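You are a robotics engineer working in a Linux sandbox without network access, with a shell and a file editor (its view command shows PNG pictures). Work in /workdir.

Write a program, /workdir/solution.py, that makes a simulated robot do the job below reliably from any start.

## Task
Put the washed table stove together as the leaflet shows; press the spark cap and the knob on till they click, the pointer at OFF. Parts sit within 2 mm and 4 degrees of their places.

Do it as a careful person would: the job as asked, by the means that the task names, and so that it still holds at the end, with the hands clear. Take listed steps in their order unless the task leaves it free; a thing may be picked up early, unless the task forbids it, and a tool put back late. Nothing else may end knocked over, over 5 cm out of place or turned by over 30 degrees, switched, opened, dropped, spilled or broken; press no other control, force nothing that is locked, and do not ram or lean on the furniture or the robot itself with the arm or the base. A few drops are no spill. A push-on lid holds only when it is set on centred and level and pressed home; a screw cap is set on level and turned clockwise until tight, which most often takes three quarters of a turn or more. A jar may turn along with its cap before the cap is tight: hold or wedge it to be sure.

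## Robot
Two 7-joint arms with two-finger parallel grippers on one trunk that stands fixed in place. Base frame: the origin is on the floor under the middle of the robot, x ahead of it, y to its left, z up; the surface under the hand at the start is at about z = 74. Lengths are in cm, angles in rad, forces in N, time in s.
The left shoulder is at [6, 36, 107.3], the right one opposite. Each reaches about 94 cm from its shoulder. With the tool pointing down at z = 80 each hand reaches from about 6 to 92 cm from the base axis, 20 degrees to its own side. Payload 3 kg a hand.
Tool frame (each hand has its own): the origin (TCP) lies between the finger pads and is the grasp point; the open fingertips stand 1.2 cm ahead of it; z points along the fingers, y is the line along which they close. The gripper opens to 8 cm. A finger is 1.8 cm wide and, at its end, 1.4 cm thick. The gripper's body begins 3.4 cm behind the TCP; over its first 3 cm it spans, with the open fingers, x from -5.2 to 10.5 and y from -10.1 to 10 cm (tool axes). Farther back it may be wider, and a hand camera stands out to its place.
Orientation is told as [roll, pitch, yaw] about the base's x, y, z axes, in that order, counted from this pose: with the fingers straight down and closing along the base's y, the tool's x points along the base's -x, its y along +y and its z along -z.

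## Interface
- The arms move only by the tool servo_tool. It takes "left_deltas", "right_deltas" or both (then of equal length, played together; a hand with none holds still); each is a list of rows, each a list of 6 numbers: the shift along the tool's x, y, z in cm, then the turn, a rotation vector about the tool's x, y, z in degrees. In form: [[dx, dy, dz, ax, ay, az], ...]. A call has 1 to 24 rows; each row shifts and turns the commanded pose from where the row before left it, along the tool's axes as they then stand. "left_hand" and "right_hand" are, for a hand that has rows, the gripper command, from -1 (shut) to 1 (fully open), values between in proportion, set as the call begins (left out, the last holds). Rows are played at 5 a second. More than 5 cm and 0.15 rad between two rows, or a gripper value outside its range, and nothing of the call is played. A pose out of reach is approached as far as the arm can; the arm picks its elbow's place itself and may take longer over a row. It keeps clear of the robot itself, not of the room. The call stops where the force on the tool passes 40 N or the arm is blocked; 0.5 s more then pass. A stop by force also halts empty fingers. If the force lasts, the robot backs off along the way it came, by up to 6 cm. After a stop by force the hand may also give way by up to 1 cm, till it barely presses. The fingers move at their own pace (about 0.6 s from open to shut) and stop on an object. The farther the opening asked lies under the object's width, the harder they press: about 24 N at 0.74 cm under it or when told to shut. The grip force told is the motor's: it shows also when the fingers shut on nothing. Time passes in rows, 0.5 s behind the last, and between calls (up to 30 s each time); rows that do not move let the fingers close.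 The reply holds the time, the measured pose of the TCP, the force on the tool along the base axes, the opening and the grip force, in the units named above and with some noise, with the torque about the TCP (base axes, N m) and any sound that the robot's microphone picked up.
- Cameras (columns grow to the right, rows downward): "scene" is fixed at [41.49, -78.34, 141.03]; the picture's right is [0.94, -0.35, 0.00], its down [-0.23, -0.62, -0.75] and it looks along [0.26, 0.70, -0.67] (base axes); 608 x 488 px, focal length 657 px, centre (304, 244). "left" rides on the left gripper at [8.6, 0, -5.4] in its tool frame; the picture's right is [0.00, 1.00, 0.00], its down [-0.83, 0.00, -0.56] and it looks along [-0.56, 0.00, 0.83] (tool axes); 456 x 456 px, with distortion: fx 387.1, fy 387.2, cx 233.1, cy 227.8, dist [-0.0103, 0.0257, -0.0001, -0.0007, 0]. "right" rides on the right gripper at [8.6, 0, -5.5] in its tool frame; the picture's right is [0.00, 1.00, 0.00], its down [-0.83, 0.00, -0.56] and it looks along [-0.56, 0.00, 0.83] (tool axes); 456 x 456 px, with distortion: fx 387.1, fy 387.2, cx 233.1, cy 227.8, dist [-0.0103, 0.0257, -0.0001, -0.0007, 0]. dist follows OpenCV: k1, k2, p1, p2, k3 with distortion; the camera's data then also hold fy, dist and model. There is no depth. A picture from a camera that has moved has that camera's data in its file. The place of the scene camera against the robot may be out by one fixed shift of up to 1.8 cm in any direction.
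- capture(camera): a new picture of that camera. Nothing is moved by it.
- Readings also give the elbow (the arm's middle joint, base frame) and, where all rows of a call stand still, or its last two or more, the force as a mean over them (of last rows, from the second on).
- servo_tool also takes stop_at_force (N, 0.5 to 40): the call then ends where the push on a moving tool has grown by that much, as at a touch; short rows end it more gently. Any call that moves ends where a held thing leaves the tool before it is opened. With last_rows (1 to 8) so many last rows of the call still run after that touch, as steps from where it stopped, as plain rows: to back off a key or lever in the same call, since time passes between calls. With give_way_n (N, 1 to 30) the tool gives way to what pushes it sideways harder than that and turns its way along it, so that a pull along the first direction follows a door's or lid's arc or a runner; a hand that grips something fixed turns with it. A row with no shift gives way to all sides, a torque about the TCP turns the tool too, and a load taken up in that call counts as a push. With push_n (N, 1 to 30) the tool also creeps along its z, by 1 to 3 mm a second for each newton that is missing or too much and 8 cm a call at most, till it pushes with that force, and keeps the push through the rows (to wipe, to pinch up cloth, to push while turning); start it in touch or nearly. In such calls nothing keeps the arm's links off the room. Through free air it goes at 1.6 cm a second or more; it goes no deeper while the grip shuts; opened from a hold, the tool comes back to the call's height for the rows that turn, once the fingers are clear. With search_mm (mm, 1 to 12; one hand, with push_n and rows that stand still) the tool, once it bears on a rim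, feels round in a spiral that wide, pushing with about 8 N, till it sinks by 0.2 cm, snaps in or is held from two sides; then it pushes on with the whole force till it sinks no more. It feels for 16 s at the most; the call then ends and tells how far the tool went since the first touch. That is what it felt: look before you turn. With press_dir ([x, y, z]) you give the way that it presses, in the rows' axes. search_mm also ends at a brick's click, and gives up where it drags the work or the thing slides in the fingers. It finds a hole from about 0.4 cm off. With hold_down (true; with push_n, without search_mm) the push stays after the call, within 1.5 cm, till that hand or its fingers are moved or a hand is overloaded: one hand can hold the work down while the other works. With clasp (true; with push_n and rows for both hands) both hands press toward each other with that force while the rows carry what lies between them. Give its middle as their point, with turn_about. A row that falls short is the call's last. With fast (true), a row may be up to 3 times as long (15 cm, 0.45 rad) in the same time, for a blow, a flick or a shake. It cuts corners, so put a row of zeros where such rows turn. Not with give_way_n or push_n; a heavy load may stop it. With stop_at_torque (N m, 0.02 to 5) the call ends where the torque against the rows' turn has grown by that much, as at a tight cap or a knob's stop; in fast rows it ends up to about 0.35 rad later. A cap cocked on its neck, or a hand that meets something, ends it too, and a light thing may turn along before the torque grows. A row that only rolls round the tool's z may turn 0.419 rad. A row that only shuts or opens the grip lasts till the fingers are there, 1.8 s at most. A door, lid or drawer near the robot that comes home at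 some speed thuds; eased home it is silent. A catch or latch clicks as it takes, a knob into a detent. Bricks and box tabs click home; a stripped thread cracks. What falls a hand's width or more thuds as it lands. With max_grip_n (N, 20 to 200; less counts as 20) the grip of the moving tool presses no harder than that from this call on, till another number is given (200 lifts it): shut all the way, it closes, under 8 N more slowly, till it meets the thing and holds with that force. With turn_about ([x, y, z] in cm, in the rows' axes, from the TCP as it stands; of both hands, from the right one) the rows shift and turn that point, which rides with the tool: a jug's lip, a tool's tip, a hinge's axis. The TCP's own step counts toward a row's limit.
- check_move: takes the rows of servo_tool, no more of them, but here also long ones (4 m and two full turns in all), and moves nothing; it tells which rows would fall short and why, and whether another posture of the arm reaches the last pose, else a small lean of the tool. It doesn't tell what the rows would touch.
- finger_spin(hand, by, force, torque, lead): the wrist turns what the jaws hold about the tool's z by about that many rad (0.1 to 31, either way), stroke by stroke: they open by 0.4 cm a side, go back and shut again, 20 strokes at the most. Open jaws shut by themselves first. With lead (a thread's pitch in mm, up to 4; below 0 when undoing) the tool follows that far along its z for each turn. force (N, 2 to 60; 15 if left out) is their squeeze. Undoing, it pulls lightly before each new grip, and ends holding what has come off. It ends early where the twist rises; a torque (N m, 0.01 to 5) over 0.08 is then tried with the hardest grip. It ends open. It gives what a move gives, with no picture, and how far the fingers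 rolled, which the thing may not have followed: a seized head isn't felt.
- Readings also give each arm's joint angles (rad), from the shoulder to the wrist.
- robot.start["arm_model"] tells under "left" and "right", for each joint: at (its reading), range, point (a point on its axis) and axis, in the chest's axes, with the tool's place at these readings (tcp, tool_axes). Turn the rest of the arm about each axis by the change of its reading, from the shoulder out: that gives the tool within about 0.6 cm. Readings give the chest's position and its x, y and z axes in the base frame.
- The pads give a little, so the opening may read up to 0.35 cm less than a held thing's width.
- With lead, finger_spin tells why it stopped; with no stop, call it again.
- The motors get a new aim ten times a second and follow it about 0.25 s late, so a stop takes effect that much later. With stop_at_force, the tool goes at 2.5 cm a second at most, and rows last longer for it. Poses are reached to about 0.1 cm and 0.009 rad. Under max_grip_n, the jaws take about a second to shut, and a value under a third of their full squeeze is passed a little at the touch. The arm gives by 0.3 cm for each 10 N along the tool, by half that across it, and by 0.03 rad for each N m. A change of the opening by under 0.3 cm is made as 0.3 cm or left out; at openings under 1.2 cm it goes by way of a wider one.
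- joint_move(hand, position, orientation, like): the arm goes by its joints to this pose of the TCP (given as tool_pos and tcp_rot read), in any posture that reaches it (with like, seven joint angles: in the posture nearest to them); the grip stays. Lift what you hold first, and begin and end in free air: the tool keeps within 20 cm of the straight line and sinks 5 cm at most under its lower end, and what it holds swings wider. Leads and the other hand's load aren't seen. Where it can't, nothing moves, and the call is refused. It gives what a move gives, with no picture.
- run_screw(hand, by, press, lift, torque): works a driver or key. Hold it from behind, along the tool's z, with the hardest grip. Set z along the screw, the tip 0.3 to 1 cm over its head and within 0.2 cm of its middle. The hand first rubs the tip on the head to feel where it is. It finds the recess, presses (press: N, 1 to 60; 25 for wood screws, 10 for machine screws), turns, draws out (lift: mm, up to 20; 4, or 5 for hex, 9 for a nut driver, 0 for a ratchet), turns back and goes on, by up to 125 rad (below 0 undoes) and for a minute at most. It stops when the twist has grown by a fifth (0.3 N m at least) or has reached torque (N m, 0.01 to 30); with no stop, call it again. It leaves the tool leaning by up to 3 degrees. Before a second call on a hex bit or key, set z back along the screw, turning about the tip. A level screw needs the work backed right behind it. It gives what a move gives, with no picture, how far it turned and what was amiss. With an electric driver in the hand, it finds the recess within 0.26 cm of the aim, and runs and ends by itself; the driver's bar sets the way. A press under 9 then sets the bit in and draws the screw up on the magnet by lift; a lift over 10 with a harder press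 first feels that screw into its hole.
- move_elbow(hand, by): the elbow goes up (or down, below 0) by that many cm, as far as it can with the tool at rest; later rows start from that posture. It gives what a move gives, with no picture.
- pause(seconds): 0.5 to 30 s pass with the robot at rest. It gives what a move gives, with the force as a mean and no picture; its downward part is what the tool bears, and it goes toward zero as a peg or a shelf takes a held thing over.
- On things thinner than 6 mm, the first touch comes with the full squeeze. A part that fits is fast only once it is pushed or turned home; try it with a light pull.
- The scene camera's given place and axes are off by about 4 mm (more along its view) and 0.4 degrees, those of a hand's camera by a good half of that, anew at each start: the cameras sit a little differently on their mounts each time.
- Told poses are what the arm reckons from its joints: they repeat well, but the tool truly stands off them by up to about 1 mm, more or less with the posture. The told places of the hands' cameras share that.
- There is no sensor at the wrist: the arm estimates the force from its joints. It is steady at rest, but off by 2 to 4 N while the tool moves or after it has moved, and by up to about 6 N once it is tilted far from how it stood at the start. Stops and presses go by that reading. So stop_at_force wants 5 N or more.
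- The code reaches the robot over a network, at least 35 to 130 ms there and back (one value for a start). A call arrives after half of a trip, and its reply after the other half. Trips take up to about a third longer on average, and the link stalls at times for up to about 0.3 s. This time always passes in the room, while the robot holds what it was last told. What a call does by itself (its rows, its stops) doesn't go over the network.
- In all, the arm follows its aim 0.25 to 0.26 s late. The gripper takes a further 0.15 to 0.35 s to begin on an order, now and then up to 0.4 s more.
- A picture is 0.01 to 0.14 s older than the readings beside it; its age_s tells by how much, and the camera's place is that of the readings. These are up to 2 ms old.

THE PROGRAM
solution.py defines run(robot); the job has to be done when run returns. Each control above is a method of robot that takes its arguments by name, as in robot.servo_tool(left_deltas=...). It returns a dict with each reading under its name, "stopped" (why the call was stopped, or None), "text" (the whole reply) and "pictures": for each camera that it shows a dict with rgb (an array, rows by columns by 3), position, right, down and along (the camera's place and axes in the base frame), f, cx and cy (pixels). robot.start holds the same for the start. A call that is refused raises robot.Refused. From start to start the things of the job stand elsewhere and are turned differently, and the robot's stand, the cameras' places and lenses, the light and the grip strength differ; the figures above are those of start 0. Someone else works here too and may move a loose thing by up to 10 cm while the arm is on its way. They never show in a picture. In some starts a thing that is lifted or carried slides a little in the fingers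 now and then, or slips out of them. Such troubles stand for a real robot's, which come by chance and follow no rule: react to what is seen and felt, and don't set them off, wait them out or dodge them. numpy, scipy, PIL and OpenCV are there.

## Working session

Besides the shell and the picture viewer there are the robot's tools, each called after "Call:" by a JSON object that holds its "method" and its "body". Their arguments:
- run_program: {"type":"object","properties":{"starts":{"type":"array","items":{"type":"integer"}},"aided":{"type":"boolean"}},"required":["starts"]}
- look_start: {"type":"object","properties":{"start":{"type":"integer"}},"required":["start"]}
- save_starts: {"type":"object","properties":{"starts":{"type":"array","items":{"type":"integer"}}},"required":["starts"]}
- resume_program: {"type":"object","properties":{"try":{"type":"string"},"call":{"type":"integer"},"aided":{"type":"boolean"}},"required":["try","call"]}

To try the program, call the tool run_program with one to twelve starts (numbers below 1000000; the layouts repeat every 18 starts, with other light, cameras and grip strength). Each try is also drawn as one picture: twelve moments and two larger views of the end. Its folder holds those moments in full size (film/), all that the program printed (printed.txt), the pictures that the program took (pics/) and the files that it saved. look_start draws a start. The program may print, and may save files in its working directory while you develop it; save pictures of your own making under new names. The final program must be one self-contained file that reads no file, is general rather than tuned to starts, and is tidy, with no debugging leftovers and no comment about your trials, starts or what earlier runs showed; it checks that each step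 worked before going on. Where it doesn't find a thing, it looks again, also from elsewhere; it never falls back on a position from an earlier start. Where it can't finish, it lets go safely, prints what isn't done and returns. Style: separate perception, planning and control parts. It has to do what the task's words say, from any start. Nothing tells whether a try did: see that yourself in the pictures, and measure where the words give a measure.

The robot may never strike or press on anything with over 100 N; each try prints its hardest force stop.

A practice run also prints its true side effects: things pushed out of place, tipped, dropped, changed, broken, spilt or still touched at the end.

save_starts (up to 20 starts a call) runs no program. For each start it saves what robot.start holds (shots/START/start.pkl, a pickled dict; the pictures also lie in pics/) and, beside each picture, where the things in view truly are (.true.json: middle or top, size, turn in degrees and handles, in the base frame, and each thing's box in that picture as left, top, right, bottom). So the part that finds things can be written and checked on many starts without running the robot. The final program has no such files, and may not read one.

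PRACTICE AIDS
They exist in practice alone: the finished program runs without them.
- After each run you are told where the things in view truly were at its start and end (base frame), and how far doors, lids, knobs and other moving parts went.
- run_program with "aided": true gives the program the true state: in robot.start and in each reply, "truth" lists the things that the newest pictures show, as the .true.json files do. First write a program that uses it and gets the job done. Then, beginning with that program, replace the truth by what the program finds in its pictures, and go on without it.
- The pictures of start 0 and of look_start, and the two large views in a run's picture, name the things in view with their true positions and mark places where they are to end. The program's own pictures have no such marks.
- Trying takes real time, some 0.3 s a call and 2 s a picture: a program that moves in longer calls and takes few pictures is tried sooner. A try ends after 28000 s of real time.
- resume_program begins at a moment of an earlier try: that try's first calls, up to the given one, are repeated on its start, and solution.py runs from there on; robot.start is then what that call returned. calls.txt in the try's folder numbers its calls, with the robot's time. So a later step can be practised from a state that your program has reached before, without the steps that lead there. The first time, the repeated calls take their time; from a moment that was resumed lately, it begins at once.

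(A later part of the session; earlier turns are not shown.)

```bash
cd /workdir && sed -n 420,560p src/c_perception.py && cat src/d_planning.py
```

```text
    poses = [shifted(guess, length * ray) for length in (0, *np.arange(-0.9, 3.1, 0.15))]
    guess = poses[agreement(part.bare_shape, poses, pictures[1:] or pictures, others).argmax()]
    changes = offsets_within((0.45, 0.15), (0.45, 0.15), (0.3, 0.3), (0.18, 0.09), (0.18, 0.09))
    found = fit_near(part, guess, pictures, others, LOOSE, changes)
    found.backing -= 0.05  # the more freely a shape moves, the more easily it fits
    return found


def fit_fallen(part, place, picture, others):
    """The best fit among all the ways in which the part can lie on a level floor about that place."""
    changes, fits = offsets_within(*[(0.4 + 0.6 * part.radius, 0.16)] * 2), []
    for tilt in (0, *part.tilts):
        starts = []
        for turn in YAWS[:1 if tilt in (0, np.pi) else None]:
            poses = [nudged(pose_of(place, (0, 0, turn)) @ part.lying(tilt), change) for change in changes]
            scores = agreement(part.bare_shape, poses, [picture], others)
            starts.append((scores.max(), poses[scores.argmax()]))
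        starts.sort(key=lambda start: -start[0])
        fits += [fit_near(part, start, [picture], others, ROLLING) for _, start in starts[:4]]
    return best_of(fits)


def fits_on_floor(part, picture, floor, others, is_free):
    """Fits of the part at free places on a level floor; one that can tip over is looked for by its colour, too."""
    fits = [fit_near(part, pose, [picture], others, SLIDING)
            for pose in find_parts([part], [picture], floor, others, {}).values() if is_free(pose[:3, 3])]
    if part.tilts:
        plan = Plan(picture, *ground_in_view(picture, floor))
        middle = (part.radius + part.height / 2) / 2
        peaks = plan.peaks(plan.blob_scores(HUES[part.colour], part.radius, floor + middle), 30, 0.08)
        places = [np.array([*place, floor]) for place, _ in peaks]
        places = [place for place in places if is_free(place) and picture.shows(place[None] + middle * UP, others)[0]]
        fits += [fit_fallen(part, place, picture, others) for place in places[:2]]
    return fits


def leaning_guesses(part, pictures, near, others, is_free):
    """The likeliest poses of a part that leans on other things, within a hand's width of that place."""
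    step, size, starts = 0.14 if part.radius > 2.5 else 0.21, part.radius + 8, []
    tilts = np.vstack([circle(ring * step, 0, max(6 * ring, 1)) for ring in range(round(0.42 / step) + 1)])
    for tilt in tilts:
        plan = Plan(pictures[0].within(pose_of(near, tilt)), (-size, -size), (size, size))
        for level in np.arange(-1.5, 5.6, 0.5):
            scores = np.mean([plan.circle_scores(radius, level + height) for radius, height in part.rims], axis=0)
            starts += [(score, pose_of(near, tilt) @ pose_of((*place, level)))
                       for place, score in plan.peaks(scores, 3, 0.12)]
    starts = [(score, pose) for score, pose in sorted(starts, key=lambda start: -start[0])
              if is_free(np.array([*pose[:2, 3], part.lowest(pose)]))]
    guesses = []
    for _, pose in starts[:40 if part is SUPPORT else 500]:
        pose = turned_right(part, pose, pictures[0], others)
        if colour_fits(part, pose, pictures[0], others):
            poses = [shifted(pose, length * unit(pictures[0].eye - pose[:3, 3])) for length in (0, -0.2, 0.2)]
            guesses.append((agreement(part.bare_shape, poses, pictures, others).max(), pose))
    distinct = []
    for _, pose in sorted(guesses, key=lambda guess: -guess[0]):
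        if not any(is_near(pose, other, 1.0, 0.25) for other in distinct):
            distinct.append(pose)
    return distinct[:4]


def find_dropped(part, pictures, near, floors, others, is_free):
    """The pose of a part that fell near that place, from pictures taken from several sides; or None."""
    def free(fits):
        return [found for found in fits if is_free(np.array([*found.pose[:2, 3], part.lowest(found.pose)]))]

    fits = []
    for first, floor in itertools.product(pictures, floors):
        views = [first] + [picture for picture in pictures if picture is not first]
        for seen in fits_on_floor(part, first, floor, others, is_free):
            if seen.backing > 0.35:
                fits.append(fit_near(part, seen.pose, views, others, ROLLING))
                fits += free([fit_askew(part, seen.pose, views, others)])
    if not any(found.backing > 0.6 for found in fits):
        fits += free([fit_askew(part, guess, pictures, others)
                      for guess in leaning_guesses(part, pictures, near, others, is_free)])
    note("dropped", part.name, " ".join(f"{part.middle(f.pose)} {tilt_of(f.pose):.2f}:{f.backing:.2f}"
                                        for f in sorted(fits, key=lambda f: -f.backing)[:3]), len(fits))
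    found = best_of(fits)
    return found.pose if found and found.backing > 0.45 else None


def sight_loose(part, guess, picture, others, fallen):
    """The part's pose in a near picture, if it lies within a finger's width of the guess; else None."""
    turns = (0.06, 0.02) if part is SUPPORT else (0.15, 0.15) if is_tipped(guess) else None
    changes = offsets_within((1.2, 0.15), (1.2, 0.15), None, None, None, turns)
    found = fit_near(part, guess, [picture], others, SLIDING + (0, 0, 0.04, 0, 0, 0), changes)
    note("standing", part.name, found.pose[:3, 3], heading(found.pose), found.backing, found.count)
    if fallen:
        rivals = [fit_askew(part, found.pose, [picture], others)]
        if part.tilts:
            rivals.append(fit_fallen(part, np.array([*part.middle(guess)[:2], part.lowest(guess)]), picture, others))
        if best_of(rivals).backing > found.backing + 0.06:
            found = best_of(rivals)
            note("rival", found.pose[:3, 3], tilt_of(found.pose), found.backing)
    return found.pose if found.backing > BORNE_OUT else None


def sight_held(part, guess, picture):
    """The held part's pose in the tool's frame, or None if the picture does not show it there."""
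    view = picture.within(picture.tool)
    found = fit(part.shape, guess, [view], part_freedom(part, np.array([0.1, 0.06, 0.03, 0.015, 0.02, 0.02])))
    changes = offsets_within((0.9, 0.15), None, (0.75, 0.15), None, (0.3, 0.06))
    slid = locate(part.shape, guess, [view], changes, part_freedom(part, LOOSE * (1, 0.2, 1, 0.5, 1, 0.3)))
    note("held", part.name, found.pose[:3, 3], turn_between(guess, found.pose), found.backing, found.count,
         "slid", slid.pose[:3, 3], turn_between(guess, slid.pose), slid.backing)
    if slid.backing > found.backing + 0.07:
        found = slid
    return found.pose if found.backing > 0.3 else None


def sight_stove(view, others):
    """The stove's fit in a near picture that is told in the frame where the stove is expected."""
    return locate(STOVE, np.eye(4), [view], offsets_within((0.4, 0.1), (0.4, 0.1)),
                  np.array([0.05, 0.05, 0.02, 0, 0, 0.003]), others, tries=2)


def is_perched(part, pose):
    """Whether the part lies on its seat's rim; one that is pressed on may stand higher until then."""
    return pose[2, 3] - part.seat[2] > (part.entry - 0.15 if part.clicks else 0.28) or tilt_of(pose) > 0.06


def sight_seated(part, view, others):
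    """The part's pose in the stove's frame, if it lies on or close to its seat."""
    changes = offsets_within((1.0, 0.2), (1.0, 0.2), (0.6, 0.2), (0.09, 0.09), (0.09, 0.09)) + (0, 0, 0.5, 0, 0, 0)
    anyhow = fit_near(part, part.home, [view], others, LOOSE, changes)
    changes = offsets_within((0.3, 0.075), (0.3, 0.075), None, None, None, (0.06, 0.02) if part.period else None)
    seated = fit_near(part, part.home, [view], others, np.array([0.2, 0.2, 0.01, 0.002, 0.002, 0.05]), changes)
    note("seated", part.name, seated.pose[:3, 3] - part.seat, heading(seated.pose), seated.backing, seated.count,
         "anyhow", anyhow.pose[:3, 3] - part.seat, tilt_of(anyhow.pose), anyhow.backing)
    proud = is_perched(part, anyhow.pose) or anyhow.pose[2, 3] > part.seat[2] + 0.28
    found = anyhow if proud and anyhow.backing > seated.backing + 0.07 else seated
    return found.pose if found.backing > BORNE_OUT else None


# ======================================================================================
# Planning
# ======================================================================================

FINGERS_DOWN = np.diag([-1.0, 1.0, -1.0, 1.0])
FINGERTIP = 1.2
FINGER = 1.35
CAMERA_PLACE, CAMERA_AXIS = np.array([8.6, 0, -5.45]), np.array([-0.56, 0, 0.83])
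HAND_BOXES = np.array([
    [(-1.7, -10.2, -12.6), (1.7, 10.2, -3.4)],  # body
    [(-2.5, -6.0, -12.6), (2.5, 6.0, -3.4)],
    [(-5.2, -1.7, -12.6), (3.2, 1.7, -4.3)],
    [(2.0, -1.4, -10.5), (10.9, 1.4, -5.6)],    # camera
    [(7.0, -1.4, -6.0), (9.7, 1.4, -4.5)],
    [(-5.1, -2.2, -29.0), (5.1, 2.2, -10.0)],   # wrist
    [(-2.2, -5.1, -29.0), (2.2, 5.1, -10.0)],
    [(-4.0, -4.0, -29.0), (4.0, 4.0, -10.0)],
    [(-3.0, -9.0, -16.0), (3.0, 9.0, -10.0)],
])
LEAST_GAP = 0.45
HOVER, SEAT_HOVER = 2.8, 4.5
LEAN_LIMITS = (-0.85, 0.52)  # the hand's back and its camera meet the table beyond these
DRAWS = np.array([(-8.0, 0, 0), (-6, -5, 0), (-6, 5, 0), (0, -6, 0), (0, 6, 0), (-4, 0, 0)])


def hand_pose(position, yaw, lean=0.0, roll=0.0):
    """At yaw 0 the camera is on the robot's side; a positive lean points the fingers away from it."""
    return shifted(spin(yaw) @ pose_of(turn=(roll, -lean, 0)) @ FINGERS_DOWN, position)


def finger_boxes(opening):
    return np.array([np.sort([(-0.95, side * opening / 2, back), (0.95, side * (opening / 2 + thick), front)], 0)
                     for side in (-1, 1)
                     for back, front, thick in ((-0.1, FINGERTIP, 1.4), (-1.4, -0.1, 1.95), (-3.4, -1.4, 2.5))])


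def corners_of(boxes):
    return np.array([corner for low, high in boxes for corner in itertools.product(*zip(low, high))])


def box_gap(points, boxes):
    outside = np.maximum(np.maximum(boxes[:, None, 0] - points, points - boxes[:, None, 1]), 0)
    return np.sqrt((outside ** 2).sum(2).min(initial=100))


class Room:
    """What the hands keep clear of. The fingers, but not the hand, may touch the thing that is handled."""

    def __init__(self, floor, wall, things, handled=()):
        self.floor, self.wall, self.things = floor, wall, things
        self.points, self.handled = (
            np.vstack([np.zeros((0, 3))] + [carry(pose, shape.skin) for shape, pose in group])
            for group in (things, handled))

    def handling(self, shape, pose):
        return Room(self.floor, self.wall, self.things, [(shape, pose)])

    def points_near(self, low, high):
        return self.points[((self.points > low - 3) & (self.points < high + 3)).all(1)]

    def part_gap(self, part, pose):
        """The distance of the drum that holds the part from the other things."""
        middle, size = pose[:3, 3], part.radius + part.height
        local = carry(inverse(pose), self.points_near(middle - size, middle + size))
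        beside = np.maximum(np.hypot(local[:, 0], local[:, 1]) - part.radius, 0)
        beyond = np.maximum(np.maximum(-local[:, 2], local[:, 2] - part.height), 0)
        return np.hypot(beside, beyond).min(initial=10)

    def openness(self, place):
        """How much room a low hand has about the place; flat things take less of it."""
        x, y, z = (self.points - place).T
        return min((np.hypot(x, y) + 3 * np.maximum(3.5 - z, 0)).min(), 13)

    def gap(self, tool, opening, load=None, landing=False):
        """The hand's distance from everything. Landing fingers may come as near as they like from above."""
        fingers = finger_boxes(opening)
        hand_corners, finger_corners = carry(tool, corners_of(HAND_BOXES)), carry(tool, corners_of(fingers))
        low, high = (end(np.vstack([hand_corners, finger_corners]), axis=0) for end in (np.min, np.max))
        near = self.points_near(low, high)
        gaps = [self.wall - high[0], hand_corners[:, 2].min() - self.floor,
                box_gap(carry(inverse(tool), np.vstack([near, self.handled])), HAND_BOXES)]
        if landing:
            near = near[near[:, 2] > finger_corners[:, 2].min()]
        else:
            gaps.append(low[2] - self.floor)
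        gaps.append((2 if landing else 1) * box_gap(carry(inverse(tool), near), fingers))
        if load:
            part, in_hand = load
            gaps += [self.part_gap(part, tool @ in_hand), (tool @ in_hand)[2, 3] - self.floor]
        return min(gaps)


@dataclass(frozen=True, eq=False)
class Reach:
    """What one arm can do: its wrist lies behind the tool and beside its axis."""
    shoulder: np.ndarray
    roll_range: tuple

    def bearing(self, position):
        return np.arctan2(position[1] - self.shoulder[1], position[0] - self.shoulder[0])

    def stretch(self, tool):
        axis = tool[:3, 2]
        towards = self.shoulder - (tool[:3, 3] - 20.7 * axis)
        return np.linalg.norm(towards - 8.8 * unit(towards - (towards @ axis) * axis))

    def attitude(self, tool):
        """The tool's tilt as a rotation vector, and its yaw as the wrist has to turn to get there."""
        upright = tool @ FINGERS_DOWN
        tilt = unit(np.cross(UP, upright[:3, 2])) * tilt_of(upright)
        middle = self.bearing(tool[:3, 3]) + np.mean(self.roll_range)
        return tilt, middle + wrapped(heading(pose_of(turn=-tilt) @ upright) - middle)

    def effort(self, tool):
        """How awkward the pose is; infinite if it is out of reach."""
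        tilt, yaw = self.attitude(tool)
        roll, stretch = yaw - self.bearing(tool[:3, 3]), self.stretch(tool)
        if stretch > 71.2 or not self.roll_range[0] + 0.2 < roll < self.roll_range[1] - 0.2:
            return np.inf
        return 0.25 * (abs(roll) + abs(yaw)) + 14 * np.linalg.norm(tilt) + 0.03 * stretch + 0.4 * max(stretch - 68, 0)

    def steps(self, start, end, stride, turn=0.135):
        """Poses at even steps from after the start up to the end."""
        (tilt, yaw), (end_tilt, end_yaw) = self.attitude(start), self.attitude(end)
        shift = end[:3, 3] - start[:3, 3]
        angle = np.hypot(end_yaw - yaw, np.linalg.norm(end_tilt - tilt)) * (1 + 0.3 * np.linalg.norm(end_tilt - tilt))
        count = int(max(np.linalg.norm(shift) / stride, angle / turn)) + 1
        return [shifted(pose_of(turn=tilt + share * (end_tilt - tilt)) @ hand_pose(0, yaw + share * (end_yaw - yaw)),
                        start[:3, 3] + share * shift) for share in np.arange(1, count + 1) / count]


def easiest(options, penalty):
    """Of options given as (effort, choice), the one with the least effort plus penalty, and that sum."""
    best, least = None, np.inf
    for effort, choice in sorted(options, key=lambda option: option[0]):
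        if effort >= least:
            break
        total = effort + penalty(choice)
        if total < least:
            best, least = choice, total
    return best, least


def crowding(room, tool, opening, rise):
    """A penalty for coming down onto the pose close to other things; infinite if the hand does not fit."""
    gap = room.gap(tool, opening, landing=True)
    for height in (rise / 2, rise):
        if gap > LEAST_GAP:
            gap = min(gap, room.gap(raised(tool, height), opening, landing=True))
    return np.inf if gap < LEAST_GAP else 3 * max(1 / gap - 0.5, 0)


def plan_view(reach, room, target, distance, attitudes, load=None):
    """A pose from which the camera looks at the target, at the first attitude that is free."""
    for attitude in attitudes:
        tool = hand_pose(0, *attitude)
        eye = target - distance * tool[:3, :3] @ CAMERA_AXIS
        tool = shifted(tool, eye - tool[:3, :3] @ CAMERA_PLACE)
        if np.isfinite(reach.effort(tool)) and room.gap(tool, 8, load) > 2.5:
            return tool
    return None


def fingertip_depth(lean):
    """How far under the TCP the fingertips reach."""
    return FINGERTIP * np.cos(lean) + 0.9 * abs(np.sin(lean))


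def hover_height(part):
    return max(part.height - part.grip.tip, 0) + HOVER


def grasp_on(part, turn, lean, flank, rise):
    """The tool's pose in the part's frame."""
    return spin(turn) @ hand_pose((0, flank * part.grip.offset, part.grip.tip + rise + fingertip_depth(lean)), 0, lean)


def plan_setting(reach, room, part, in_hand, place):
    """The tool's pose for setting the held part down at a place, and the effort of it."""
    room = room.handling(part.shape, place)
    tools = [place @ spin(turn) @ inverse(in_hand) for turn in np.arange(0, 6.2, part.period or YAWS[1])]
    return easiest([(reach.effort(tool), tool) for tool in tools],
                   lambda tool: crowding(room, tool, max(part.grip.free, part.grip.width), SEAT_HOVER))


def lined_up(tool, in_hand, place, period):
    """The tool's pose, turned as little as may be, that brings the held part exactly to the place."""
    turn = heading(inverse(place) @ tool @ in_hand)
    return place @ spin(turn - wrapped(turn, period) if period else turn) @ inverse(in_hand)


def plan_grasp(reaches, room, part, pose, place):
    """The arm and the grasp with which the part can be taken where it is and set down at the place."""
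    turns = np.pi / 4 + np.arange(4) * np.pi / 2 if part is SUPPORT else YAWS
    leans = (0, 0.12, -0.12, 0.24, -0.24, 0.36) if part.grip.leans else (0,)
    flanks = (1, -1) if part.grip.offset else (1,)
    rises = (0, part.height - part.grip.tip - 0.45) if part.tilts else (0,)
    grasps = [(grasp_on(part, *choice), choice[-1]) for choice in itertools.product(turns, leans, flanks, rises)]
    around = room.handling(part.shape, pose)

    def penalty(choice):
        side, grasp = choice
        taking = crowding(around, pose @ grasp, max(part.grip.ready, part.grip.width), hover_height(part))
        if not np.isfinite(taking):
            return taking
        return taking + 1.5 * plan_setting(reaches[side], room, part, inverse(grasp), place)[1] - 1.5

    return easiest([(reaches[side].effort(pose @ grasp) + 1.5 + 30 * rise, (side, grasp))
                    for side in reaches for grasp, rise in grasps], penalty)[0]


def righting_lean(in_hand):
    """The hand's lean that brings the held part as near to upright as the table allows."""
    return np.clip(np.arctan2(-in_hand[0, 2], -in_hand[2, 2]), *LEAN_LIMITS) * (abs(in_hand[1, 2]) < 0.6)


def plan_put_downs(reach, room, part, in_hand, places):
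    """Yields poses of the tool that set the held part down at a free one of the places, the most upright first."""
    places = sorted((place for place in places if room.part_gap(part, raised(place, 0.3)) > 0.5),
                    key=lambda place: -room.openness(place[:3, 3]))
    for lean in righting_lean(in_hand) * np.array([1, 0.7, 0]):
        hand = hand_pose(0, 0, lean)
        pose = hand @ in_hand
        footing = pose_of((*part.middle(pose)[:2], min(part.lowest(pose), -fingertip_depth(lean) - 0.1)))
        for place in places:
            tool, _ = plan_setting(reach, room, part, inverse(hand) @ footing, place)
            if tool is not None:
                yield tool


def plan_righting(reaches, room, part, pose):
    """The arm and the grasp with which a tipped part can be turned farthest back, or at least be taken away."""
    middle, options = carry(pose, (part.height + part.grip.tip) / 2 * UP), []
    lies_along = np.arctan2(pose[1, 2], pose[0, 2])
    yaws = [(yaw, 0) for yaw in YAWS] if tilt_of(pose) > 2.8 else \
        [(lies_along + quarter * np.pi / 2 + aside, aside) for quarter in range(4) for aside in (0, 0.25, -0.25)]
    for side, (yaw, aside), lean, rise in itertools.product(reaches, yaws, np.linspace(*LEAN_LIMITS, 9), (0, 0.6)):
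        tool = hand_pose(middle, yaw, lean)
        tool = raised(tool, max(part.lowest(pose) + 0.2 + fingertip_depth(lean) - middle[2], 0))
        in_hand = inverse(shifted(tool, -rise * tool[:3, 2])) @ pose
        then = righting_lean(in_hand)
        left_over = tilt_of(hand_pose(0, 0, then) @ in_hand)
        effort = reaches[side].effort(tool) + 12 * abs(then) + 50 * left_over + 20 * (abs(aside) + rise)
        options.append((effort, (side, inverse(in_hand))))
    around = room.handling(part.shape, pose)
    return easiest(options, lambda choice: crowding(around, pose @ choice[1], part.grip.ready, hover_height(part)))[0]


def drawing_hands():
    """Poses of the open hand, about a point that one fingertip touches while the other stays level or higher."""
    tips = np.array([(x, y, FINGERTIP) for x in (-0.9, 0.9) for y in (4.1, 5.2)])
    tilts = [(0, 0, 0)] + [turn for size in (0.3, 0.45, 0.6, 0.67, 0.75) for turn in circle(size, 0, 12)]
    for tilt, yaw, finger in itertools.product(tilts, YAWS, (-1, 1)):
        tool = pose_of(turn=tilt) @ hand_pose(0, yaw)
        corners = carry(tool, tips * (1, finger, 1))
        if finger * tool[2, 1] < 0.02:
            yield shifted(tool, -corners[corners[:, 2] < corners[:, 2].min() + 0.12].mean(0))


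def plan_draw(reaches, room, part, pose, shifts):
    """The arm, its open hand's pose and the first of the shifts by which a fingertip can draw the part aside."""
    radius, height = part.touch
    spot = part.middle(pose) + (-radius, 0, 0)
    spot[2] = carry(pose, part.shape.skin)[:, 2].max() if is_tipped(pose) else pose[2, 3] + height
    tools = [shifted(tool, spot) for tool in drawing_hands()]
    options = [(reaches[side].effort(tool), (side, tool)) for side in reaches for tool in tools]

    def penalty(choice):
        first = crowding(room, choice[1], 8, HOVER)
        return first if np.isinf(first) else first + sum(crowding(room, shifted(choice[1], share * shift), 8, HOVER)
                                                         for share in (0.5, 1))

    for shift in shifts:
        if min(room.part_gap(part, shifted(pose, share * shift)) for share in (0.25, 0.5, 0.75, 1)) > 0.3:
            choice = easiest(options, penalty)[0]
            if choice:
                return *choice, shift
    return None


def plan_touch(reaches, nearby, room, part, pose):
    """The arm, best the one nearby, and the upright hand's pose and opening with both fingertips on the part."""
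    radius, height = part.touch
    opening = max(2 * radius - FINGER, 0)
    tools = [hand_pose(carry(pose, (0, 0, height)) + FINGERTIP * UP, yaw) for yaw in YAWS]
    options = [(reaches[side].effort(tool) + (side != nearby) + 20 * radius * abs(tool[:3, 1] @ pose[:3, 2]),
                (side, tool, opening)) for side in reaches for tool in tools]
    return easiest(options, lambda choice: crowding(room, raised(choice[1], 0.1), opening, HOVER))[0]


def plan_route(reach, room, start, end, opening, load=None):
    """Waypoints that lift the hand and take it across as low as is safe, and those that bring it in from there."""
    def clear(waypoints, margin):
        return all(reach.stretch(pose) < 71.6 and room.gap(pose, opening, load) >= margin
                   for first, second in zip(waypoints, waypoints[1:])
                   for pose in reach.steps(first, second, max(2 * margin, 0.8)))

    def ways_out(pose, care):
        margin = care * min(0.8 * room.gap(pose, opening, load), 0.8)
        for back, aside in ((0, 0), (7, 0), (0, -5), (0, 5), (14, 0), (7, -7), (7, 7), (16, -7), (16, 7), (24, 0)):
            bend = shifted(pose, (0, aside, 0))
            way = [pose] + [bend] * bool(aside) + [shifted(bend, (-back, 0, 0))] * bool(back)
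            if clear(way, margin):
                yield way, margin

    for care in (1, 0.4):
        pairs = itertools.product(ways_out(start, care), list(ways_out(end, care)))
        for (out, out_margin), (back, back_margin) in sorted(pairs, key=lambda pair: len(pair[0][0] + pair[1][0])):
            for lift in (0, 1.5, 3, 5, 7, 9, 12, 16):
                level = max(out[-1][2, 3], back[-1][2, 3]) + lift
                first, last = (raised(pose, level - pose[2, 3]) for pose in (out[-1], back[-1]))
                if clear([first, last], 0.5 + 0.8 * care) and clear([out[-1], first], out_margin) \
                        and clear([back[-1], last], back_margin):
                    return out[1:] + [first, last], back[::-1]
    return None
```

```bash
cd /workdir && sed -n 1,330p src/e_control.py
```

```text
# ======================================================================================
# Control
# ======================================================================================

OFF_CENTRE = 0.12   # a part farther than this off the burner's axis is slid back
OFF_TURN = 0.04     # a part turned by more than this is set on anew


class Unfinished(Exception):
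    """The job cannot go on; the text says why."""


class Arm:
    """One arm with its gripper and camera."""
    GUARD = {"stop_at_force": 7}
    REST = [[0.0] * 6]

    def __init__(self, robot, side):
        self.robot, self.side = robot, side
        start, model = robot.start, robot.start["arm_model"][side]
        shoulder = np.array(start["chest position"]) + np.array(model["point"][0]) @ np.array(start["chest axes"])
        handedness = -np.sign(np.dot(model["axis"][-1], model["tool_axes"][2]))
        self.reach = Reach(shoulder, tuple(sorted(handedness * np.array(model["range"][-1]))))
        self.joint_ranges = np.array(model["range"])
        self.clicks = 0
        self._read(start)
        self.first_posture = self.joints
        self.aim, self.asked = self.pose, self.opening
        self.mount = inverse(self.pose) @ camera_pose(start["pictures"][side])
        self.mount_error = np.eye(4)
        self.stove_error = np.eye(4)  # how far off this arm reckons the stove
        self.load = None              # the part in the hand and its pose in the tool's frame

    def _read(self, reply):
        turn = Rotation.from_euler("xyz", reply[f"{self.side}_tcp_rot"]).as_matrix()
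        self.pose = pose_of(reply[f"{self.side}_tool_pos"], turn) @ FINGERS_DOWN
        self.opening, self.joints = reply[f"{self.side}_grip_width"], reply[f"{self.side}_joint angles"]
        self.clicks += any(word in line for line in reply["text"].splitlines() if line.startswith("heard")
                           for word in ("snap", "click"))

    def _servo(self, rows, **options):
        """Plays the rows; tells whether the tool followed them to their end."""
        for first in range(0, len(rows), 24):
            reply = self.robot.servo_tool(**{f"{self.side}_deltas": rows[first:first + 24]}, **options)
            self._read(reply)
            if reply["stopped"]:
                self.check_grip()
                break
        else:
            if is_near(self.pose, self.aim, 1.0, 0.05):
                return True
        self.aim = self.pose
        return False

    def check_grip(self):
        """Notes it if the jaws have gone on to where they were told: then the part has left them."""
        if self.load and not self.load[0].grip.holds_at(self.opening):
            self._read(self.robot.pause(seconds=1.0))
            if abs(self.opening - self.asked) < 0.15:
                note("lost", self.load[0].name, self.pose[:3, 3], self.opening)
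                self.load = None

    @property
    def cramped(self):
        return np.abs(self.joint_ranges - np.array(self.joints)[:, None]).min() < 0.05

    def swing(self, end):
        """Goes to the pose by the joints, in the posture in which the arm began; only for free air."""
        angles = Rotation.from_matrix((end @ FINGERS_DOWN)[:3, :3]).as_euler("xyz")
        self._read(self.robot.joint_move(hand=self.side, position=end[:3, 3].tolist(), orientation=angles.tolist(),
                                         like=self.first_posture))
        self.aim = self.pose

    def picture(self, data=None):
        data = data or self.robot.capture(camera=self.side)["pictures"][self.side]
        return Picture(data, camera_pose(data) @ inverse(self.mount), self.opening, self.mount_error)

    def follow(self, waypoints, stride=2.5, **options):
        """Moves the aim through the waypoints, with a halt at each so that no corner is cut."""
        rows = []
        for waypoint in waypoints:
            if np.abs(waypoint - self.aim).max() < 1e-3:
                continue
            rows += self.REST * bool(rows)
            for pose in self.reach.steps(self.aim, waypoint, stride):
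                step, self.aim = inverse(self.aim) @ pose, pose
                rows.append([*step[:3, 3].tolist(), *np.degrees(turn_between(np.eye(4), step)).tolist()])
        return self._servo(rows, **options)

    def aim_for(self, target, share=1.0):
        """The aim that makes up for that share of how far the tool stands off the target."""
        return nudged(self.aim, share * np.concatenate([target[:3, 3] - self.pose[:3, 3], turn_between(self.pose, target)]))

    def settle(self, target):
        """Comes as near to the target as the joints' friction allows, backing off a little for each new try."""
        for tolerance in np.linspace(0.03, 0.065, 7):
            miss = target[:3, 3] - self.pose[:3, 3]
            if np.hypot(*miss[:2]) < tolerance and is_near(self.pose, target, 0.15, 0.008):
                break
            aim = self.aim_for(target, 0.8)
            if not self.follow([shifted(aim, (0.2, 0.2, 0.3)), aim], 0.5, **self.GUARD):
                return False
        return True

    def lower(self, target, entry, exactly=False):
        """Comes down onto the target, lined up before the last stretch; tells whether it got there."""
        above = raised(target, entry + 0.3)
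        if all(self.follow([self.aim_for(raised(above, height))], 0.5, **self.GUARD) for height in (0.5, 0)) \
                and (not exactly or self.settle(above)):
            self.follow([raised(self.aim, target[2, 3] - self.pose[2, 3])], 0.3, **self.GUARD)
        return is_near(self.pose, target, 0.25, 0.05)

    def rise(self, height):
        self.follow([raised(self.aim, height)], 1.2)
        self.aim = self.pose

    def set_opening(self, opening):
        if abs(opening - self.asked) > 0.05:
            self.asked = opening
            self._servo(self.REST * 5, **{f"{self.side}_hand": opening / 4 - 1})

    def push_down(self, force):
        self._servo(self.REST * 8, push_n=force)
        self.aim = self.pose

    def slide(self, touch, shift, sink):
        """Bears on what lies under the fingertips at that pose, by aiming that much deeper, and slides it along."""
        if not self.lower(raised(touch, 0.4), 0):
            return
        self.follow([raised(self.aim, -0.9)], 0.1, stop_at_force=6)
        self.follow([raised(self.aim, -sink)], 0.1)
        goal = self.pose[:3, 3] + shift
        for _ in range(4):
            miss = (goal - self.pose[:3, 3]) * (1, 1, 0)
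            if np.linalg.norm(miss) < 0.045 or not self.follow([shifted(self.aim, miss)], 0.5):
                break


class Fitter:
    """Keeps track of where everything is and fits the parts one by one."""

    def __init__(self, robot):
        self.robot = robot
        self.arms = {side: Arm(robot, side) for side in ("left", "right")}
        self.reaches = {side: arm.reach for side, arm in self.arms.items()}
        self.busy = self.arms["left"]
        self.stove = self.leaflet = None
        self.far_edge = self.wall = None  # where the worktop ends, and the x that the hands stay short of
        self.loose = {}    # poses in the base frame
        self.fitted = {}   # poses in the stove's frame, of parts on or close to their seats
        self.cleared = []  # the places on the table from which parts were taken
        self.clicked = set()
        self.fallen = set()  # parts that may have tipped over or lie askew
        self.last_seen = None  # where to begin looking for parts that are missing

    # ----- what is known

    @property
    def floor(self):
        return self.stove[2, 3] - PLATE_HEIGHT

    @property
    def floors(self):
        return self.floor, self.floor + PLATE_HEIGHT

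    @property
    def missing(self):
        return [part for part in LEAFLET_ORDER if part not in self.loose and part not in self.fitted]

    def floor_at(self, place):
        """The height of the plate or the table at that place; None beyond the worktop."""
        place = carry(inverse(self.stove), place)
        return self.floor + PLATE_HEIGHT * lies_in(PLATE, place) if lies_in(WORKTOP, place) else None

    def is_free(self, part, place):
        """Whether the part could lie with its lowest point at that height without being another thing."""
        floor = self.floor_at(place)
        fitted = {other: self.stove @ pose for other, pose in self.fitted.items() if other is not SUPPORT}
        alike = [item for item in {**self.loose, **fitted}.items() if item[0].colour == part.colour]
        return floor is not None and self.floor - 0.5 < place[2] < floor + 4.5 and part.radius + place[2] > floor \
            and all(np.linalg.norm((place - pose[:3, 3])[:2]) > 0.9 for _, pose in alike)

    def on_stove(self, but=None):
        return [(part.shape, pose) for part, pose in self.fitted.items() if part is not but]

    def things(self, but=None):
        return [(STOVE, self.stove), (LEAFLET, self.leaflet),
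                *[(shape, self.stove @ pose) for shape, pose in self.on_stove(but)],
                *[(part.shape, pose) for part, pose in self.loose.items() if part is not but]]

    def room(self, but=None):
        return Room(self.floor, self.wall, self.things(but) + [(SILL, pose_of(self.leaflet[:3, 3]))])

    def release_pose(self, part):
        """Where in the stove's frame the part is to be let go: on the axis, as far as the part below allows."""
        pose = raised(part.home, part.fall + 0.1 * part.clicks)
        if part in RESTS_ON:
            astray = self.fitted[RESTS_ON[part]][:2, 3]
            pose[:2, 3] = astray - (0 if part.fall else np.clip(astray, -0.04, 0.04))
        return pose

    def faults(self, part):
        """What is amiss with the part, as far as the last pictures of it show."""
        if part not in self.fitted:
            return {"not fitted"}
        pose = self.fitted[part]
        found = {"perched": is_perched(part, pose),
                 "turned": part.period and abs(wrapped(heading(pose) - heading(part.home), part.period)) > OFF_TURN,
                 "off centre": part in ((DISC, RING) if RING in self.fitted else (LARGE_CROWN,))
                 and np.hypot(*pose[:2, 3]) > OFF_CENTRE,
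                 "not clicked": part.clicks and part not in self.clicked}
        return {fault for fault in found if found[fault]}

    # ----- getting about

    def route(self, arm, end, but=None):
        """Takes the hand to the pose by a free way; tells whether it got there."""
        way = plan_route(arm.reach, self.room(but), arm.aim, end, arm.opening, arm.load)
        if way and arm.follow(way[0]) and arm.follow(way[1], 1.0, **arm.GUARD):
            return True
        note("route failed", arm.side, bool(way), arm.pose[:3, 3], end[:3, 3])
        arm.follow([shifted(arm.aim, (-1, 0, 3))], 1.0, **arm.GUARD)
        return False

    def park(self, arm):
        rest = hand_pose((38, 1.25 * arm.reach.shoulder[1], 102), 0)
        if not any(is_near(arm.aim, rest, 1, 0.1) or self.route(arm, rest) for _ in range(3)):
            if arm.pose[0, 3] > self.leaflet[0, 3] - 15 or arm.pose[2, 3] < self.floor + 22:
                raise Unfinished(f"the {arm.side} hand finds no free way back")
            note("unwind", arm.side, arm.pose[:3, 3], arm.joints)
            arm.swing(rest)

    def travel(self, arm, end, but=None):
        """As route, with the other arm out of the way."""
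        self.busy = arm
        for other in self.arms.values():
            if other is not arm:
                self.park(other)
        arrived = self.route(arm, end, but)
        if not arrived and arm.cramped:
            self.park(arm)
        return arrived

    def look(self, arm, target, distance, turn=0.0, lean=0.0, roll=0.0):
        """A picture of the target from about that side, or None if the arm cannot get a view of it."""
        yaw = arm.reach.bearing(target) / 2 + turn
        attitudes = [(yaw + aside, lean + extra, share * roll) for share in (1, 0.5)
                     for extra in (0, 0.15, -0.15, 0.3, 0.5) for aside in (0, 0.4, -0.4)]
        tool = plan_view(arm.reach, self.room(), np.asarray(target, float), distance, attitudes, arm.load)
        if not arm.load:
            arm.set_opening(8)
        return arm.picture() if tool is not None and self.travel(arm, tool) else None

    def nearer_arm(self, place):
        return min(self.arms.values(), key=lambda arm: np.linalg.norm(arm.reach.shoulder - place))

    # ----- finding things

    def survey(self):
        """Finds the stove, the leaflet and the parts, and how each camera sits on its hand."""
        pictures = [arm.picture(self.robot.start["pictures"][side]) for side, arm in self.arms.items()]
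        found = find_stove(pictures, TABLE + PLATE_HEIGHT)
        for side, y in (("left", 18), ("right", -18), ("left", 8), ("right", -8), ("left", 40), ("right", -40)):
            if found and found.backing > 0.55 and found.count > 180:
                break
            arm, other = self.arms[side], self.arms["right" if side == "left" else "left"]
            other.follow([hand_pose((38, 1.25 * other.reach.shoulder[1], 108), 0)])
            arm.follow([hand_pose((45, y, 108), 0)])
            pictures.append(arm.picture())
            found = find_stove(pictures[-1:], TABLE + PLATE_HEIGHT)
        else:
            raise Unfinished("the stove is not to be seen")
        self.stove = raised(found.pose, TABLE + PLATE_HEIGHT - found.pose[2, 3])
        self.leaflet = find_leaflet(pictures, self.stove).pose
        self.wall = self.leaflet[0, 3] + LEAFLET_DEPTH
        wide, stoves = [], []
        for arm in self.arms.values():
            self.stove = self.calibrate(arm)
            stoves.append(self.stove)
            side = np.sign(arm.reach.shoulder[1])
            wide += [self.look(arm, carry(self.stove, (x, side * y, -PLATE_HEIGHT)), 42) for x, y in ((9, 20), (-7, 26))]
        for arm, stove in zip(self.arms.values(), stoves):
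            arm.stove_error = inverse(self.stove) @ stove
        wide = [picture for picture in wide if picture]
        leaflet = find_leaflet(wide, self.stove)
        note("leaflet", leaflet.pose[:3, 3], heading(leaflet.pose), leaflet.backing)
        self.leaflet = leaflet.pose
        self.loose = find_parts(LEAFLET_ORDER, wide, self.floor, self.things(), {})
        self.wall = self.far_edge = find_far_edge(wide, self.leaflet, self.things())
        self.last_seen = carry(self.stove, (-19, 3, 0))

    def calibrate(self, arm):
        """Works out from several views how the camera sits on the hand; gives the stove's pose."""
        views = ((-5, 0, 27), (-3, -4, 17, 1.1), (1, 0, 18, 0, 0.35), (-3, 4, 17, -1.1), (-9, 0, 20, 0, -0.15, 0.3))
        pictures = [self.look(arm, carry(self.stove, (x, y, 0)), *view) for x, y, *view in views]
        pictures = [picture for picture in pictures if picture]
        if len(pictures) > 2:
            found, arm.mount_error = calibrate(pictures, self.stove)
            note("calibrated", arm.side, found.pose[:3, 3], turn_between(np.eye(4), found.pose), found.backing,
                 arm.mount_error[:3, 3], turn_between(np.eye(4), arm.mount_error), len(pictures))
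            if found.backing > BORNE_OUT:
                return found.pose
        raise Unfinished("the stove cannot be made out from near by")

    def search(self):
        """Looks for the missing parts where one was last seen, and from there on all over the table."""
        near = np.array([*self.last_seen[:2], self.floor_at(self.last_seen) or self.floor])
        self.search_fallen(near)
        spots = [carry(self.stove, (x, y, -PLATE_HEIGHT)) for x in (-14, 1, 16) for y in (-32, -17, 0, 17, 34)]
        spots.sort(key=lambda spot: np.linalg.norm((spot - near)[:2]))
        for spot, distance in [(near, 28)] + [(spot, 36) for spot in spots]:
            picture = self.missing and self.look(self.nearer_arm(spot), spot, distance)
            if picture:
                self.spot(picture)
        self.search_fallen(self.stove[:3, 3])
        if self.missing:
            raise Unfinished(f"the {self.missing[0].name} is not to be found")

    def search_fallen(self, near):
        """Looks from several sides for parts that fell near that place."""
        pictures = []
        for turn in (0.5, -0.5, 1.3, -1.3):
            parts = [part for part in self.missing if part in self.fallen]
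            picture = parts and self.look(self.nearer_arm(near), near, 27, turn, -0.15)
            pictures = [picture] + pictures[:1] if picture else pictures
            for part in parts if picture and len(pictures) > 1 else ():
                pose = find_dropped(part, pictures, near, self.floors, self.things(), partial(self.is_free, part))
                if pose is not None:
```

```bash
cd /workdir && sed -n 330,660p src/e_control.py; cat dev/build.sh; ls dev; cat dev/debug_tail.py
```

```text
                if pose is not None:
                    self.loose[part] = pose

    def spot(self, picture):
        """Notes where the picture shows missing parts, on the table or on the stove's plate."""
        for floor in self.floors:
            standing = [part for part in self.missing if not (part.tilts and part in self.fallen)]
            found = find_parts(standing, [picture], floor, self.things(), self.loose) if standing else {}
            self.loose.update({part: pose for part, pose in found.items() if self.floor_at(pose[:3, 3]) == floor})
            for part in found: note("spotted", part.name, part.middle(found[part]), part in self.loose)
            for part in [part for part in self.missing if part not in standing]:
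                found = best_of(fits_on_floor(part, picture, floor, self.things(), partial(self.is_free, part)))
                if found and found.backing > 0.55:
                    self.loose[part] = found.pose
                    note("spotted", part.name, part.middle(found.pose), tilt_of(found.pose), found.backing)

    def lose_sight(self, part, place, fallen=False):
        self.loose.pop(part, None)
        self.last_seen = place
        if fallen:
            self.fallen.add(part)

    def stove_in(self, arm, picture, extra=()):
        """The stove's pose as this near picture shows it; None if it is not where it was."""
        stove = self.stove @ arm.stove_error
        found = sight_stove(picture.within(stove), self.on_stove() + [(shape, inverse(stove) @ pose) for shape, pose in extra])
        note("stove", found.pose[:3, 3], heading(found.pose), found.backing, found.count)
        if found.count < 60:
            return stove
        return stove @ found.pose if found.backing > 0.33 else None

    def find_stove_again(self, arm):
        for x in (-4, -10, 2):
            picture = self.look(arm, carry(self.stove, (x, 0, 0)), 32)
            found = picture and find_stove([picture], self.stove[2, 3])
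            if found and found.backing > 0.35:
                pose = fit(STOVE, raised(found.pose, self.stove[2, 3] - found.pose[2, 3]), [picture], SLIDING).pose
                self.stove = pose @ inverse(arm.stove_error)
                note("stove again", self.stove[:3, 3], heading(self.stove), found.backing)
                return
        raise Unfinished("the stove is not to be found again")

    def measure(self, arm, picture, parts):
        """Notes how the parts lie at their seats; tells whether the picture shows them all."""
        stove = self.stove_in(arm, picture, [(part.shape, self.stove @ part.home) for part in parts])
        if stove is None:
            return False
        view, seen = picture.within(stove), True
        for part in parts:
            pose = sight_seated(part, view, [(STOVE, np.eye(4))] + self.on_stove(part))
            if pose is None:
                seen = False
            else:
                self.fitted[part] = pose
        return seen

    def inspect(self, arm, parts, from_here=True):
        """Measures the parts at their seats, if need be from several sides; forgets those that are not there."""
        if from_here and self.measure(arm, arm.picture(), parts):
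            return
        target = carry(self.stove, np.mean([part.seat for part in parts], axis=0))
        for turn in (0, 0.9, -0.9):
            picture = self.look(arm, target, 19, turn)
            if picture and self.measure(arm, picture, parts):
                return
        self.find_stove_again(arm)
        picture = self.look(arm, carry(self.stove, parts[0].seat), 19)
        for part in parts:
            if not (picture and self.measure(arm, picture, [part])):
                self.fitted.pop(part, None)
                self.lose_sight(part, carry(self.stove, part.seat), fallen=True)

    # ----- handling parts

    def hover(self, arm, part, tool):
        """Goes to the pose over a loose part; gives the part's pose as seen from there, or None if it has moved."""
        pose = self.loose[part]
        arrived = self.travel(arm, tool)
        picture = arm.picture()
        seen = sight_loose(part, pose, picture, self.things(part), part in self.fallen)
        if seen is None:
            self.lose_sight(part, pose[:3, 3])
            self.spot(picture)
            return None
        self.loose[part] = seen
        if not arrived:
            self.doubt_surroundings(part)
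        return seen if arrived and np.linalg.norm(part.middle(seen) - part.middle(pose)) < 1 else None

    def doubt_surroundings(self, part):
        """Something was in the hand's way: the parts around are to be looked for anew."""
        place = self.loose[part][:3, 3]
        for other, pose in list(self.loose.items()):
            if np.linalg.norm(pose[:3, 3] - place) < 20 and pose[2, 3] < self.floor + PLATE_HEIGHT - 1:
                self.lose_sight(other, place, fallen=other is part)

    def take(self, arm, part, grasp):
        """Picks the part up; tells whether it is then in the hand."""
        grip, pose = part.grip, self.loose[part]
        arm.set_opening(grip.ready)
        seen = self.hover(arm, part, raised(pose @ grasp, hover_height(part)))
        if seen is None or not is_near(seen, pose, np.inf, 0.15 if part.period else np.inf) \
                or seen[:3, 2] @ pose[:3, 2] < np.cos(0.12):
            return False
        tool = seen @ grasp if part is SUPPORT else shifted(pose @ grasp, part.middle(seen) - part.middle(pose))
        if arm.lower(tool, part.height - grip.tip):
            arm.set_opening(grip.hold)
            note("grip", part.name, arm.pose[:3, 3] - tool[:3, 3], arm.opening)
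            if grip.holds_at(arm.opening) or (is_tipped(seen) and arm.opening > 1):
                in_hand = inverse(arm.pose) @ seen
                in_hand[1, 3] = inverse(grasp)[1, 3]
                arm.load = (part, in_hand)
                if part.lowest(seen) < self.floor + 0.5:
                    self.cleared.append(pose_of((*part.middle(seen)[:2], self.floor)))
                del self.loose[part]
                arm.rise(2.5)
                return True
            arm.set_opening(grip.ready)
        arm.follow([raised(tool, hover_height(part))], 1.2)
        self.doubt_surroundings(part)
        return False

    def sight_load(self, arm, picture):
        """Notes how the part lies in the hand; tells whether it is seen there."""
        arm.check_grip()
        seen = sight_held(*arm.load, picture) if arm.load else None
        if seen is not None:
            arm.load = (arm.load[0], seen)
        return seen is not None

    def put_on_seat(self, arm, part):
        """Carries the held part over its seat, lowers it and lets go; tells whether that worked."""
        if not self.sight_load(arm, arm.picture()):
            return False
        for _ in range(6):
            if not arm.load:
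                break
            in_hand = arm.load[1]
            tool, _ = plan_setting(arm.reach, self.room(), part, in_hand, self.stove @ self.release_pose(part))
            if tool is None:
                break
            arrived = self.travel(arm, raised(tool, SEAT_HOVER - part.fall))
            picture = arm.picture()
            if not self.sight_load(arm, picture):
                break
            stove = self.stove_in(arm, picture, [(part.shape, picture.tool @ arm.load[1])])
            if stove is None:
                self.find_stove_again(arm)
            elif arrived and is_near(arm.load[1], in_hand, 0.3, 0.05):
                tool = lined_up(tool, arm.load[1], stove @ self.release_pose(part), part.period)
                arm.lower(tool, part.entry, exactly=True)
                arrived = is_near(arm.pose, tool, part.entry - 0.3 if part.clicks else 0.25, 0.05)
                note("set", part.name, arrived, arm.pose[:3, 3] - tool[:3, 3], turn_between(tool, arm.pose))
                if arrived:
                    self.let_go(arm, part)
                    return True
                arm.follow([raised(tool, SEAT_HOVER - part.fall)], 1.2)
        return False

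    def let_go(self, arm, part):
        arm.load = None
        arm.set_opening(part.grip.free)
        arm.rise(SEAT_HOVER)

    def put_back(self, arm):
        """Sets the held part down, as upright as may be, where it or another part lay on the table."""
        part = arm.load[0]
        for tool in itertools.islice(plan_put_downs(arm.reach, self.room(), *arm.load, self.cleared[::-1]), 6):
            if self.travel(arm, raised(tool, SEAT_HOVER)):
                if arm.follow([raised(tool, 0.6)], 0.6, **arm.GUARD):
                    arm.follow([arm.aim_for(tool)], 0.2, **arm.GUARD)
                note("putback", part.name, tool[:3, 3], arm.reach.attitude(tool), arm.pose[:3, 3] - tool[:3, 3])
                if is_near(arm.pose, tool, 1.2, 0.1):
                    self.let_go(arm, part)
                else:
                    arm.rise(SEAT_HOVER)
            if not arm.load:
                return
        raise Unfinished(f"there is no place to set the {part.name} down")

    def draw_aside(self, part):
        """Draws a part that no hand can get around to an opener place, with one fingertip."""
        pose = self.loose[part]
        shifts = [shift for shift in DRAWS if self.floor_at(pose[:3, 3] + 1.5 * shift) == self.floor_at(pose[:3, 3])]
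        choice = plan_draw(self.reaches, self.room(part), part, pose, shifts)
        if choice is None:
            if self.wall > self.far_edge:
                raise Unfinished(f"no hand can get at the {part.name}")
            self.wall += WALL_GAP
            return
        side, tool, shift = choice
        arm = self.arms[side]
        note("draw", part.name, arm.side, arm.reach.attitude(tool), shift)
        arm.set_opening(8)
        seen = self.hover(arm, part, raised(tool, HOVER))
        if seen is not None:
            tool = shifted(tool, part.middle(seen) - part.middle(pose))
            arm.slide(tool, shift, 0.35)
            self.loose[part] = shifted(seen, (arm.pose - tool)[:3, 3] * (1, 1, 0))
            arm.rise(HOVER)

    def bring(self, part):
        """Takes the loose part to its seat; one that has tipped over is first stood up on the table."""
        pose, room, seat = self.loose[part], self.room(part), self.stove @ self.release_pose(part)
        tipped = is_tipped(pose)
        choice = plan_righting(self.reaches, room, part, pose) if tipped else plan_grasp(self.reaches, room, part, pose, seat)
        if choice is None:
            self.draw_aside(part)
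            return
        arm = self.arms[choice[0]]
        note("plan", part.name, arm.side, arm.reach.attitude(pose @ choice[1]))
        if not self.take(arm, part, choice[1]):
            return
        clicks = arm.clicks
        seated = not tipped and self.put_on_seat(arm, part)
        if arm.load:
            self.put_back(arm)
        self.lose_sight(part, arm.pose[:3, 3], fallen=not seated)
        if seated or np.linalg.norm((arm.pose - seat)[:2, 3]) < part.grip.offset + 3:
            if part.clicks and arm.clicks > clicks:
                self.clicked.add(part)
            self.fitted[part] = part.home
            self.inspect(arm, [part, DISC] if part is RING else [part])

    def over_top(self, part):
        """Takes a hand over a part on the stove; gives its arm and the pose at which its fingertips rest on it."""
        choice = plan_touch(self.reaches, self.busy.side, self.room(part), part, self.stove @ self.fitted[part])
        if choice is None:
            raise Unfinished(f"the fingers cannot get at the {part.name}")
        side, tool, opening = choice
        arm = self.arms[side]
        arm.set_opening(opening)
        if not self.travel(arm, raised(tool, HOVER)):
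            raise Unfinished(f"the hand cannot get over the {part.name}")
        return arm, self.stove @ arm.stove_error @ inverse(self.stove) @ tool

    def ease_in(self, part):
        """Slides the part toward the burner's axis: a little past it if it has yet to drop into its seat."""
        astray = self.fitted[part][:3, 3] * (1, 1, 0)
        shift = -astray - 0.1 * unit(astray) * is_perched(part, self.fitted[part])
        arm, touch = self.over_top(part)
        arm.slide(touch, self.stove[:3, :3] @ shift, 0.15)
        note("eased", part.name, shift, arm.pose[:3, 3] - touch[:3, 3])
        arm.rise(SEAT_HOVER)
        self.inspect(arm, [RING, DISC] if RING in self.fitted else [part])

    def press(self, part):
        """Presses the part on with the shut fingertips until it clicks."""
        arm, touch = self.over_top(part)
        clicks = arm.clicks
        arm.lower(touch, 0.2)
        for force in (22, 30, 30):
            if arm.clicks == clicks:
                arm.push_down(force)
                note("push", force, arm.pose[:3, 3] - touch[:3, 3], arm.clicks > clicks)
        if arm.clicks > clicks:
            self.clicked.add(part)
        arm.rise(SEAT_HOVER)
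        self.inspect(arm, [part])

    def fit_part(self, part):
        """Works on the part until the pictures show no fault in it."""
        for _ in range(24):
            faults = self.faults(part)
            note("faults", part.name, faults)
            if not faults:
                return
            if self.missing:
                self.search()
            elif part in self.loose:
                self.bring(part)
            elif faults == {"off centre"} or part.fall:
                self.ease_in(part)
            elif faults == {"not clicked"}:
                self.press(part)
            else:
                self.loose[part] = self.stove @ self.fitted.pop(part)
                self.fallen.discard(part)
                self.clicked.discard(part)
        raise Unfinished(f"the {part.name} does not go home")

    def assemble(self):
        self.survey()
        for part in LEAFLET_ORDER:
            self.fit_part(part)
            if part is RING:
                self.fit_part(DISC)
        self.inspect(self.nearer_arm(self.stove[:3, 3]), [SUPPORT, RING, DISC], from_here=False)
        for part in LEAFLET_ORDER:
            self.fit_part(part)

    def leave(self):
        """Sets down what is held and takes both hands clear."""
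        for arm in self.arms.values():
            if arm.load:
                self.put_back(arm)
        if self.leaflet is not None:
            arm = self.nearer_arm(self.stove[:3, 3])
            if not self.look(arm, self.stove[:3, 3], 38):
                for arm in self.arms.values():
                    self.park(arm)


def run(robot):
    fitter = Fitter(robot)
    for stage in (fitter.assemble, fitter.leave):
        try:
            stage()
        except (Unfinished, robot.Refused) as reason:
            print("Stopped:", reason)
    undone = [f"{part.name} ({', '.join(sorted(fitter.faults(part)))})" for part in LEAFLET_ORDER if fitter.faults(part)]
    print("Not done: " + "; ".join(undone) if undone else "The stove is put together.")
#!/bin/bash
# build.sh [extra files]: development build
cd /workdir; cat src/[a-e]_*.py dev/debug_tail.py "$@" > solution.py; python3 -c "import ast;ast.parse(open('solution.py').read())"
build.sh
cal0.pkl
col.pkl
debug_tail.py
e1.py
e2.py
e3.py
e4.py
e5.py
e6.py
e7.py
hook_drop.py
hook_tip.py
leaf.png
lib0.py
lib1.py
load.py
m1.png
m2.png
m3.png
mont.py
p1.py
p10.py
p11.py
p12.py
p2.py
p3.py
p4.py
p5.py
p6.py
p7.py
p8.py
p9.py
s1.py
s2.sh
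scenes0.png
scenes1.png
scenes2.png
sub.py
t1.py
t2.py
t3.py
t4.py
t5.py
tab.py
u1.py
u2.py
u3.py
u4.py
u5.py
u6.py
v1.py
v2.py
v3.py
v4.py
v5.py
v6.py
v7.py
v8.py
v9.py
vis0.py
w1.py
w2.py
x1.py
y1.py
y2.py
y3.py
y4.py
y5.py
y6.py
y7.py
y8.py
y9.py


# ---- development only
import pickle as _pickle, time as _time, traceback as _tb
np.set_printoptions(precision=3, suppress=True, linewidth=200)
_state = dict(n=0, truth={}, t=0, log=[], calls=0)
def note(*words):
    with open('notes.txt', 'a') as f:
        print(f"[{_state['t']:.0f}s c{_state['calls']} p{_state['n'] - 1}]", *[round(float(w), 3) if isinstance(w, (float, np.floating)) else w for w in words], file=f)
_picture = Arm.picture
def _saving_picture(self, data=None):
    if data is None:
        rep = self.robot.capture(camera=self.side); data = rep["pictures"][self.side]; _state['calls'] += 1
        for t in rep.get("truth", []): _state['truth'][t['name']] = t
    p = _picture(self, data)
    ok, png = cv2.imencode('.png', data['rgb'])
    _pickle.dump(dict(data={k: v for k, v in data.items() if k != 'rgb'}, png=png, tool=p.tool, opening=self.opening, mount=self.mount_error, side=self.side, truth=dict(_state['truth'])), open(f"p{_state['n']:03d}.pkl", 'wb'))
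    _state['n'] += 1
    return p
Arm.picture = _saving_picture
_read0 = Arm._read
def _read1(self, reply):
    _read0(self, reply); _state['t'] = reply['time_s']; _state['calls'] += reply is not self.robot.start
    for t in reply.get("truth", []): _state['truth'][t['name']] = t
    _state['log'].append(dict(t=reply['time_s'], call=_state['calls'], side=self.side, pose=self.pose, opening=self.opening, force=reply[self.side + '_ft_force'], grip=reply[self.side + '_grasp_force'], joints=reply.get(self.side + '_joint angles'), truth={t['name']: t for t in reply.get('truth', [])}))
    heard = [l for l in reply['text'].splitlines() if 'heard' in l]
    if reply.get('stopped') or heard: note('  reply', self.side, self.pose[:3, 3], reply[self.side + '_ft_force'], self.opening, (reply.get('stopped') or '')[:160], heard)
Arm._read = _read1
_run0 = run
def run(robot):
    try: _run0(robot)
    except Exception: print(_tb.format_exc()[-900:])
    _pickle.dump(_state['log'], open('log.pkl', 'wb'))
```

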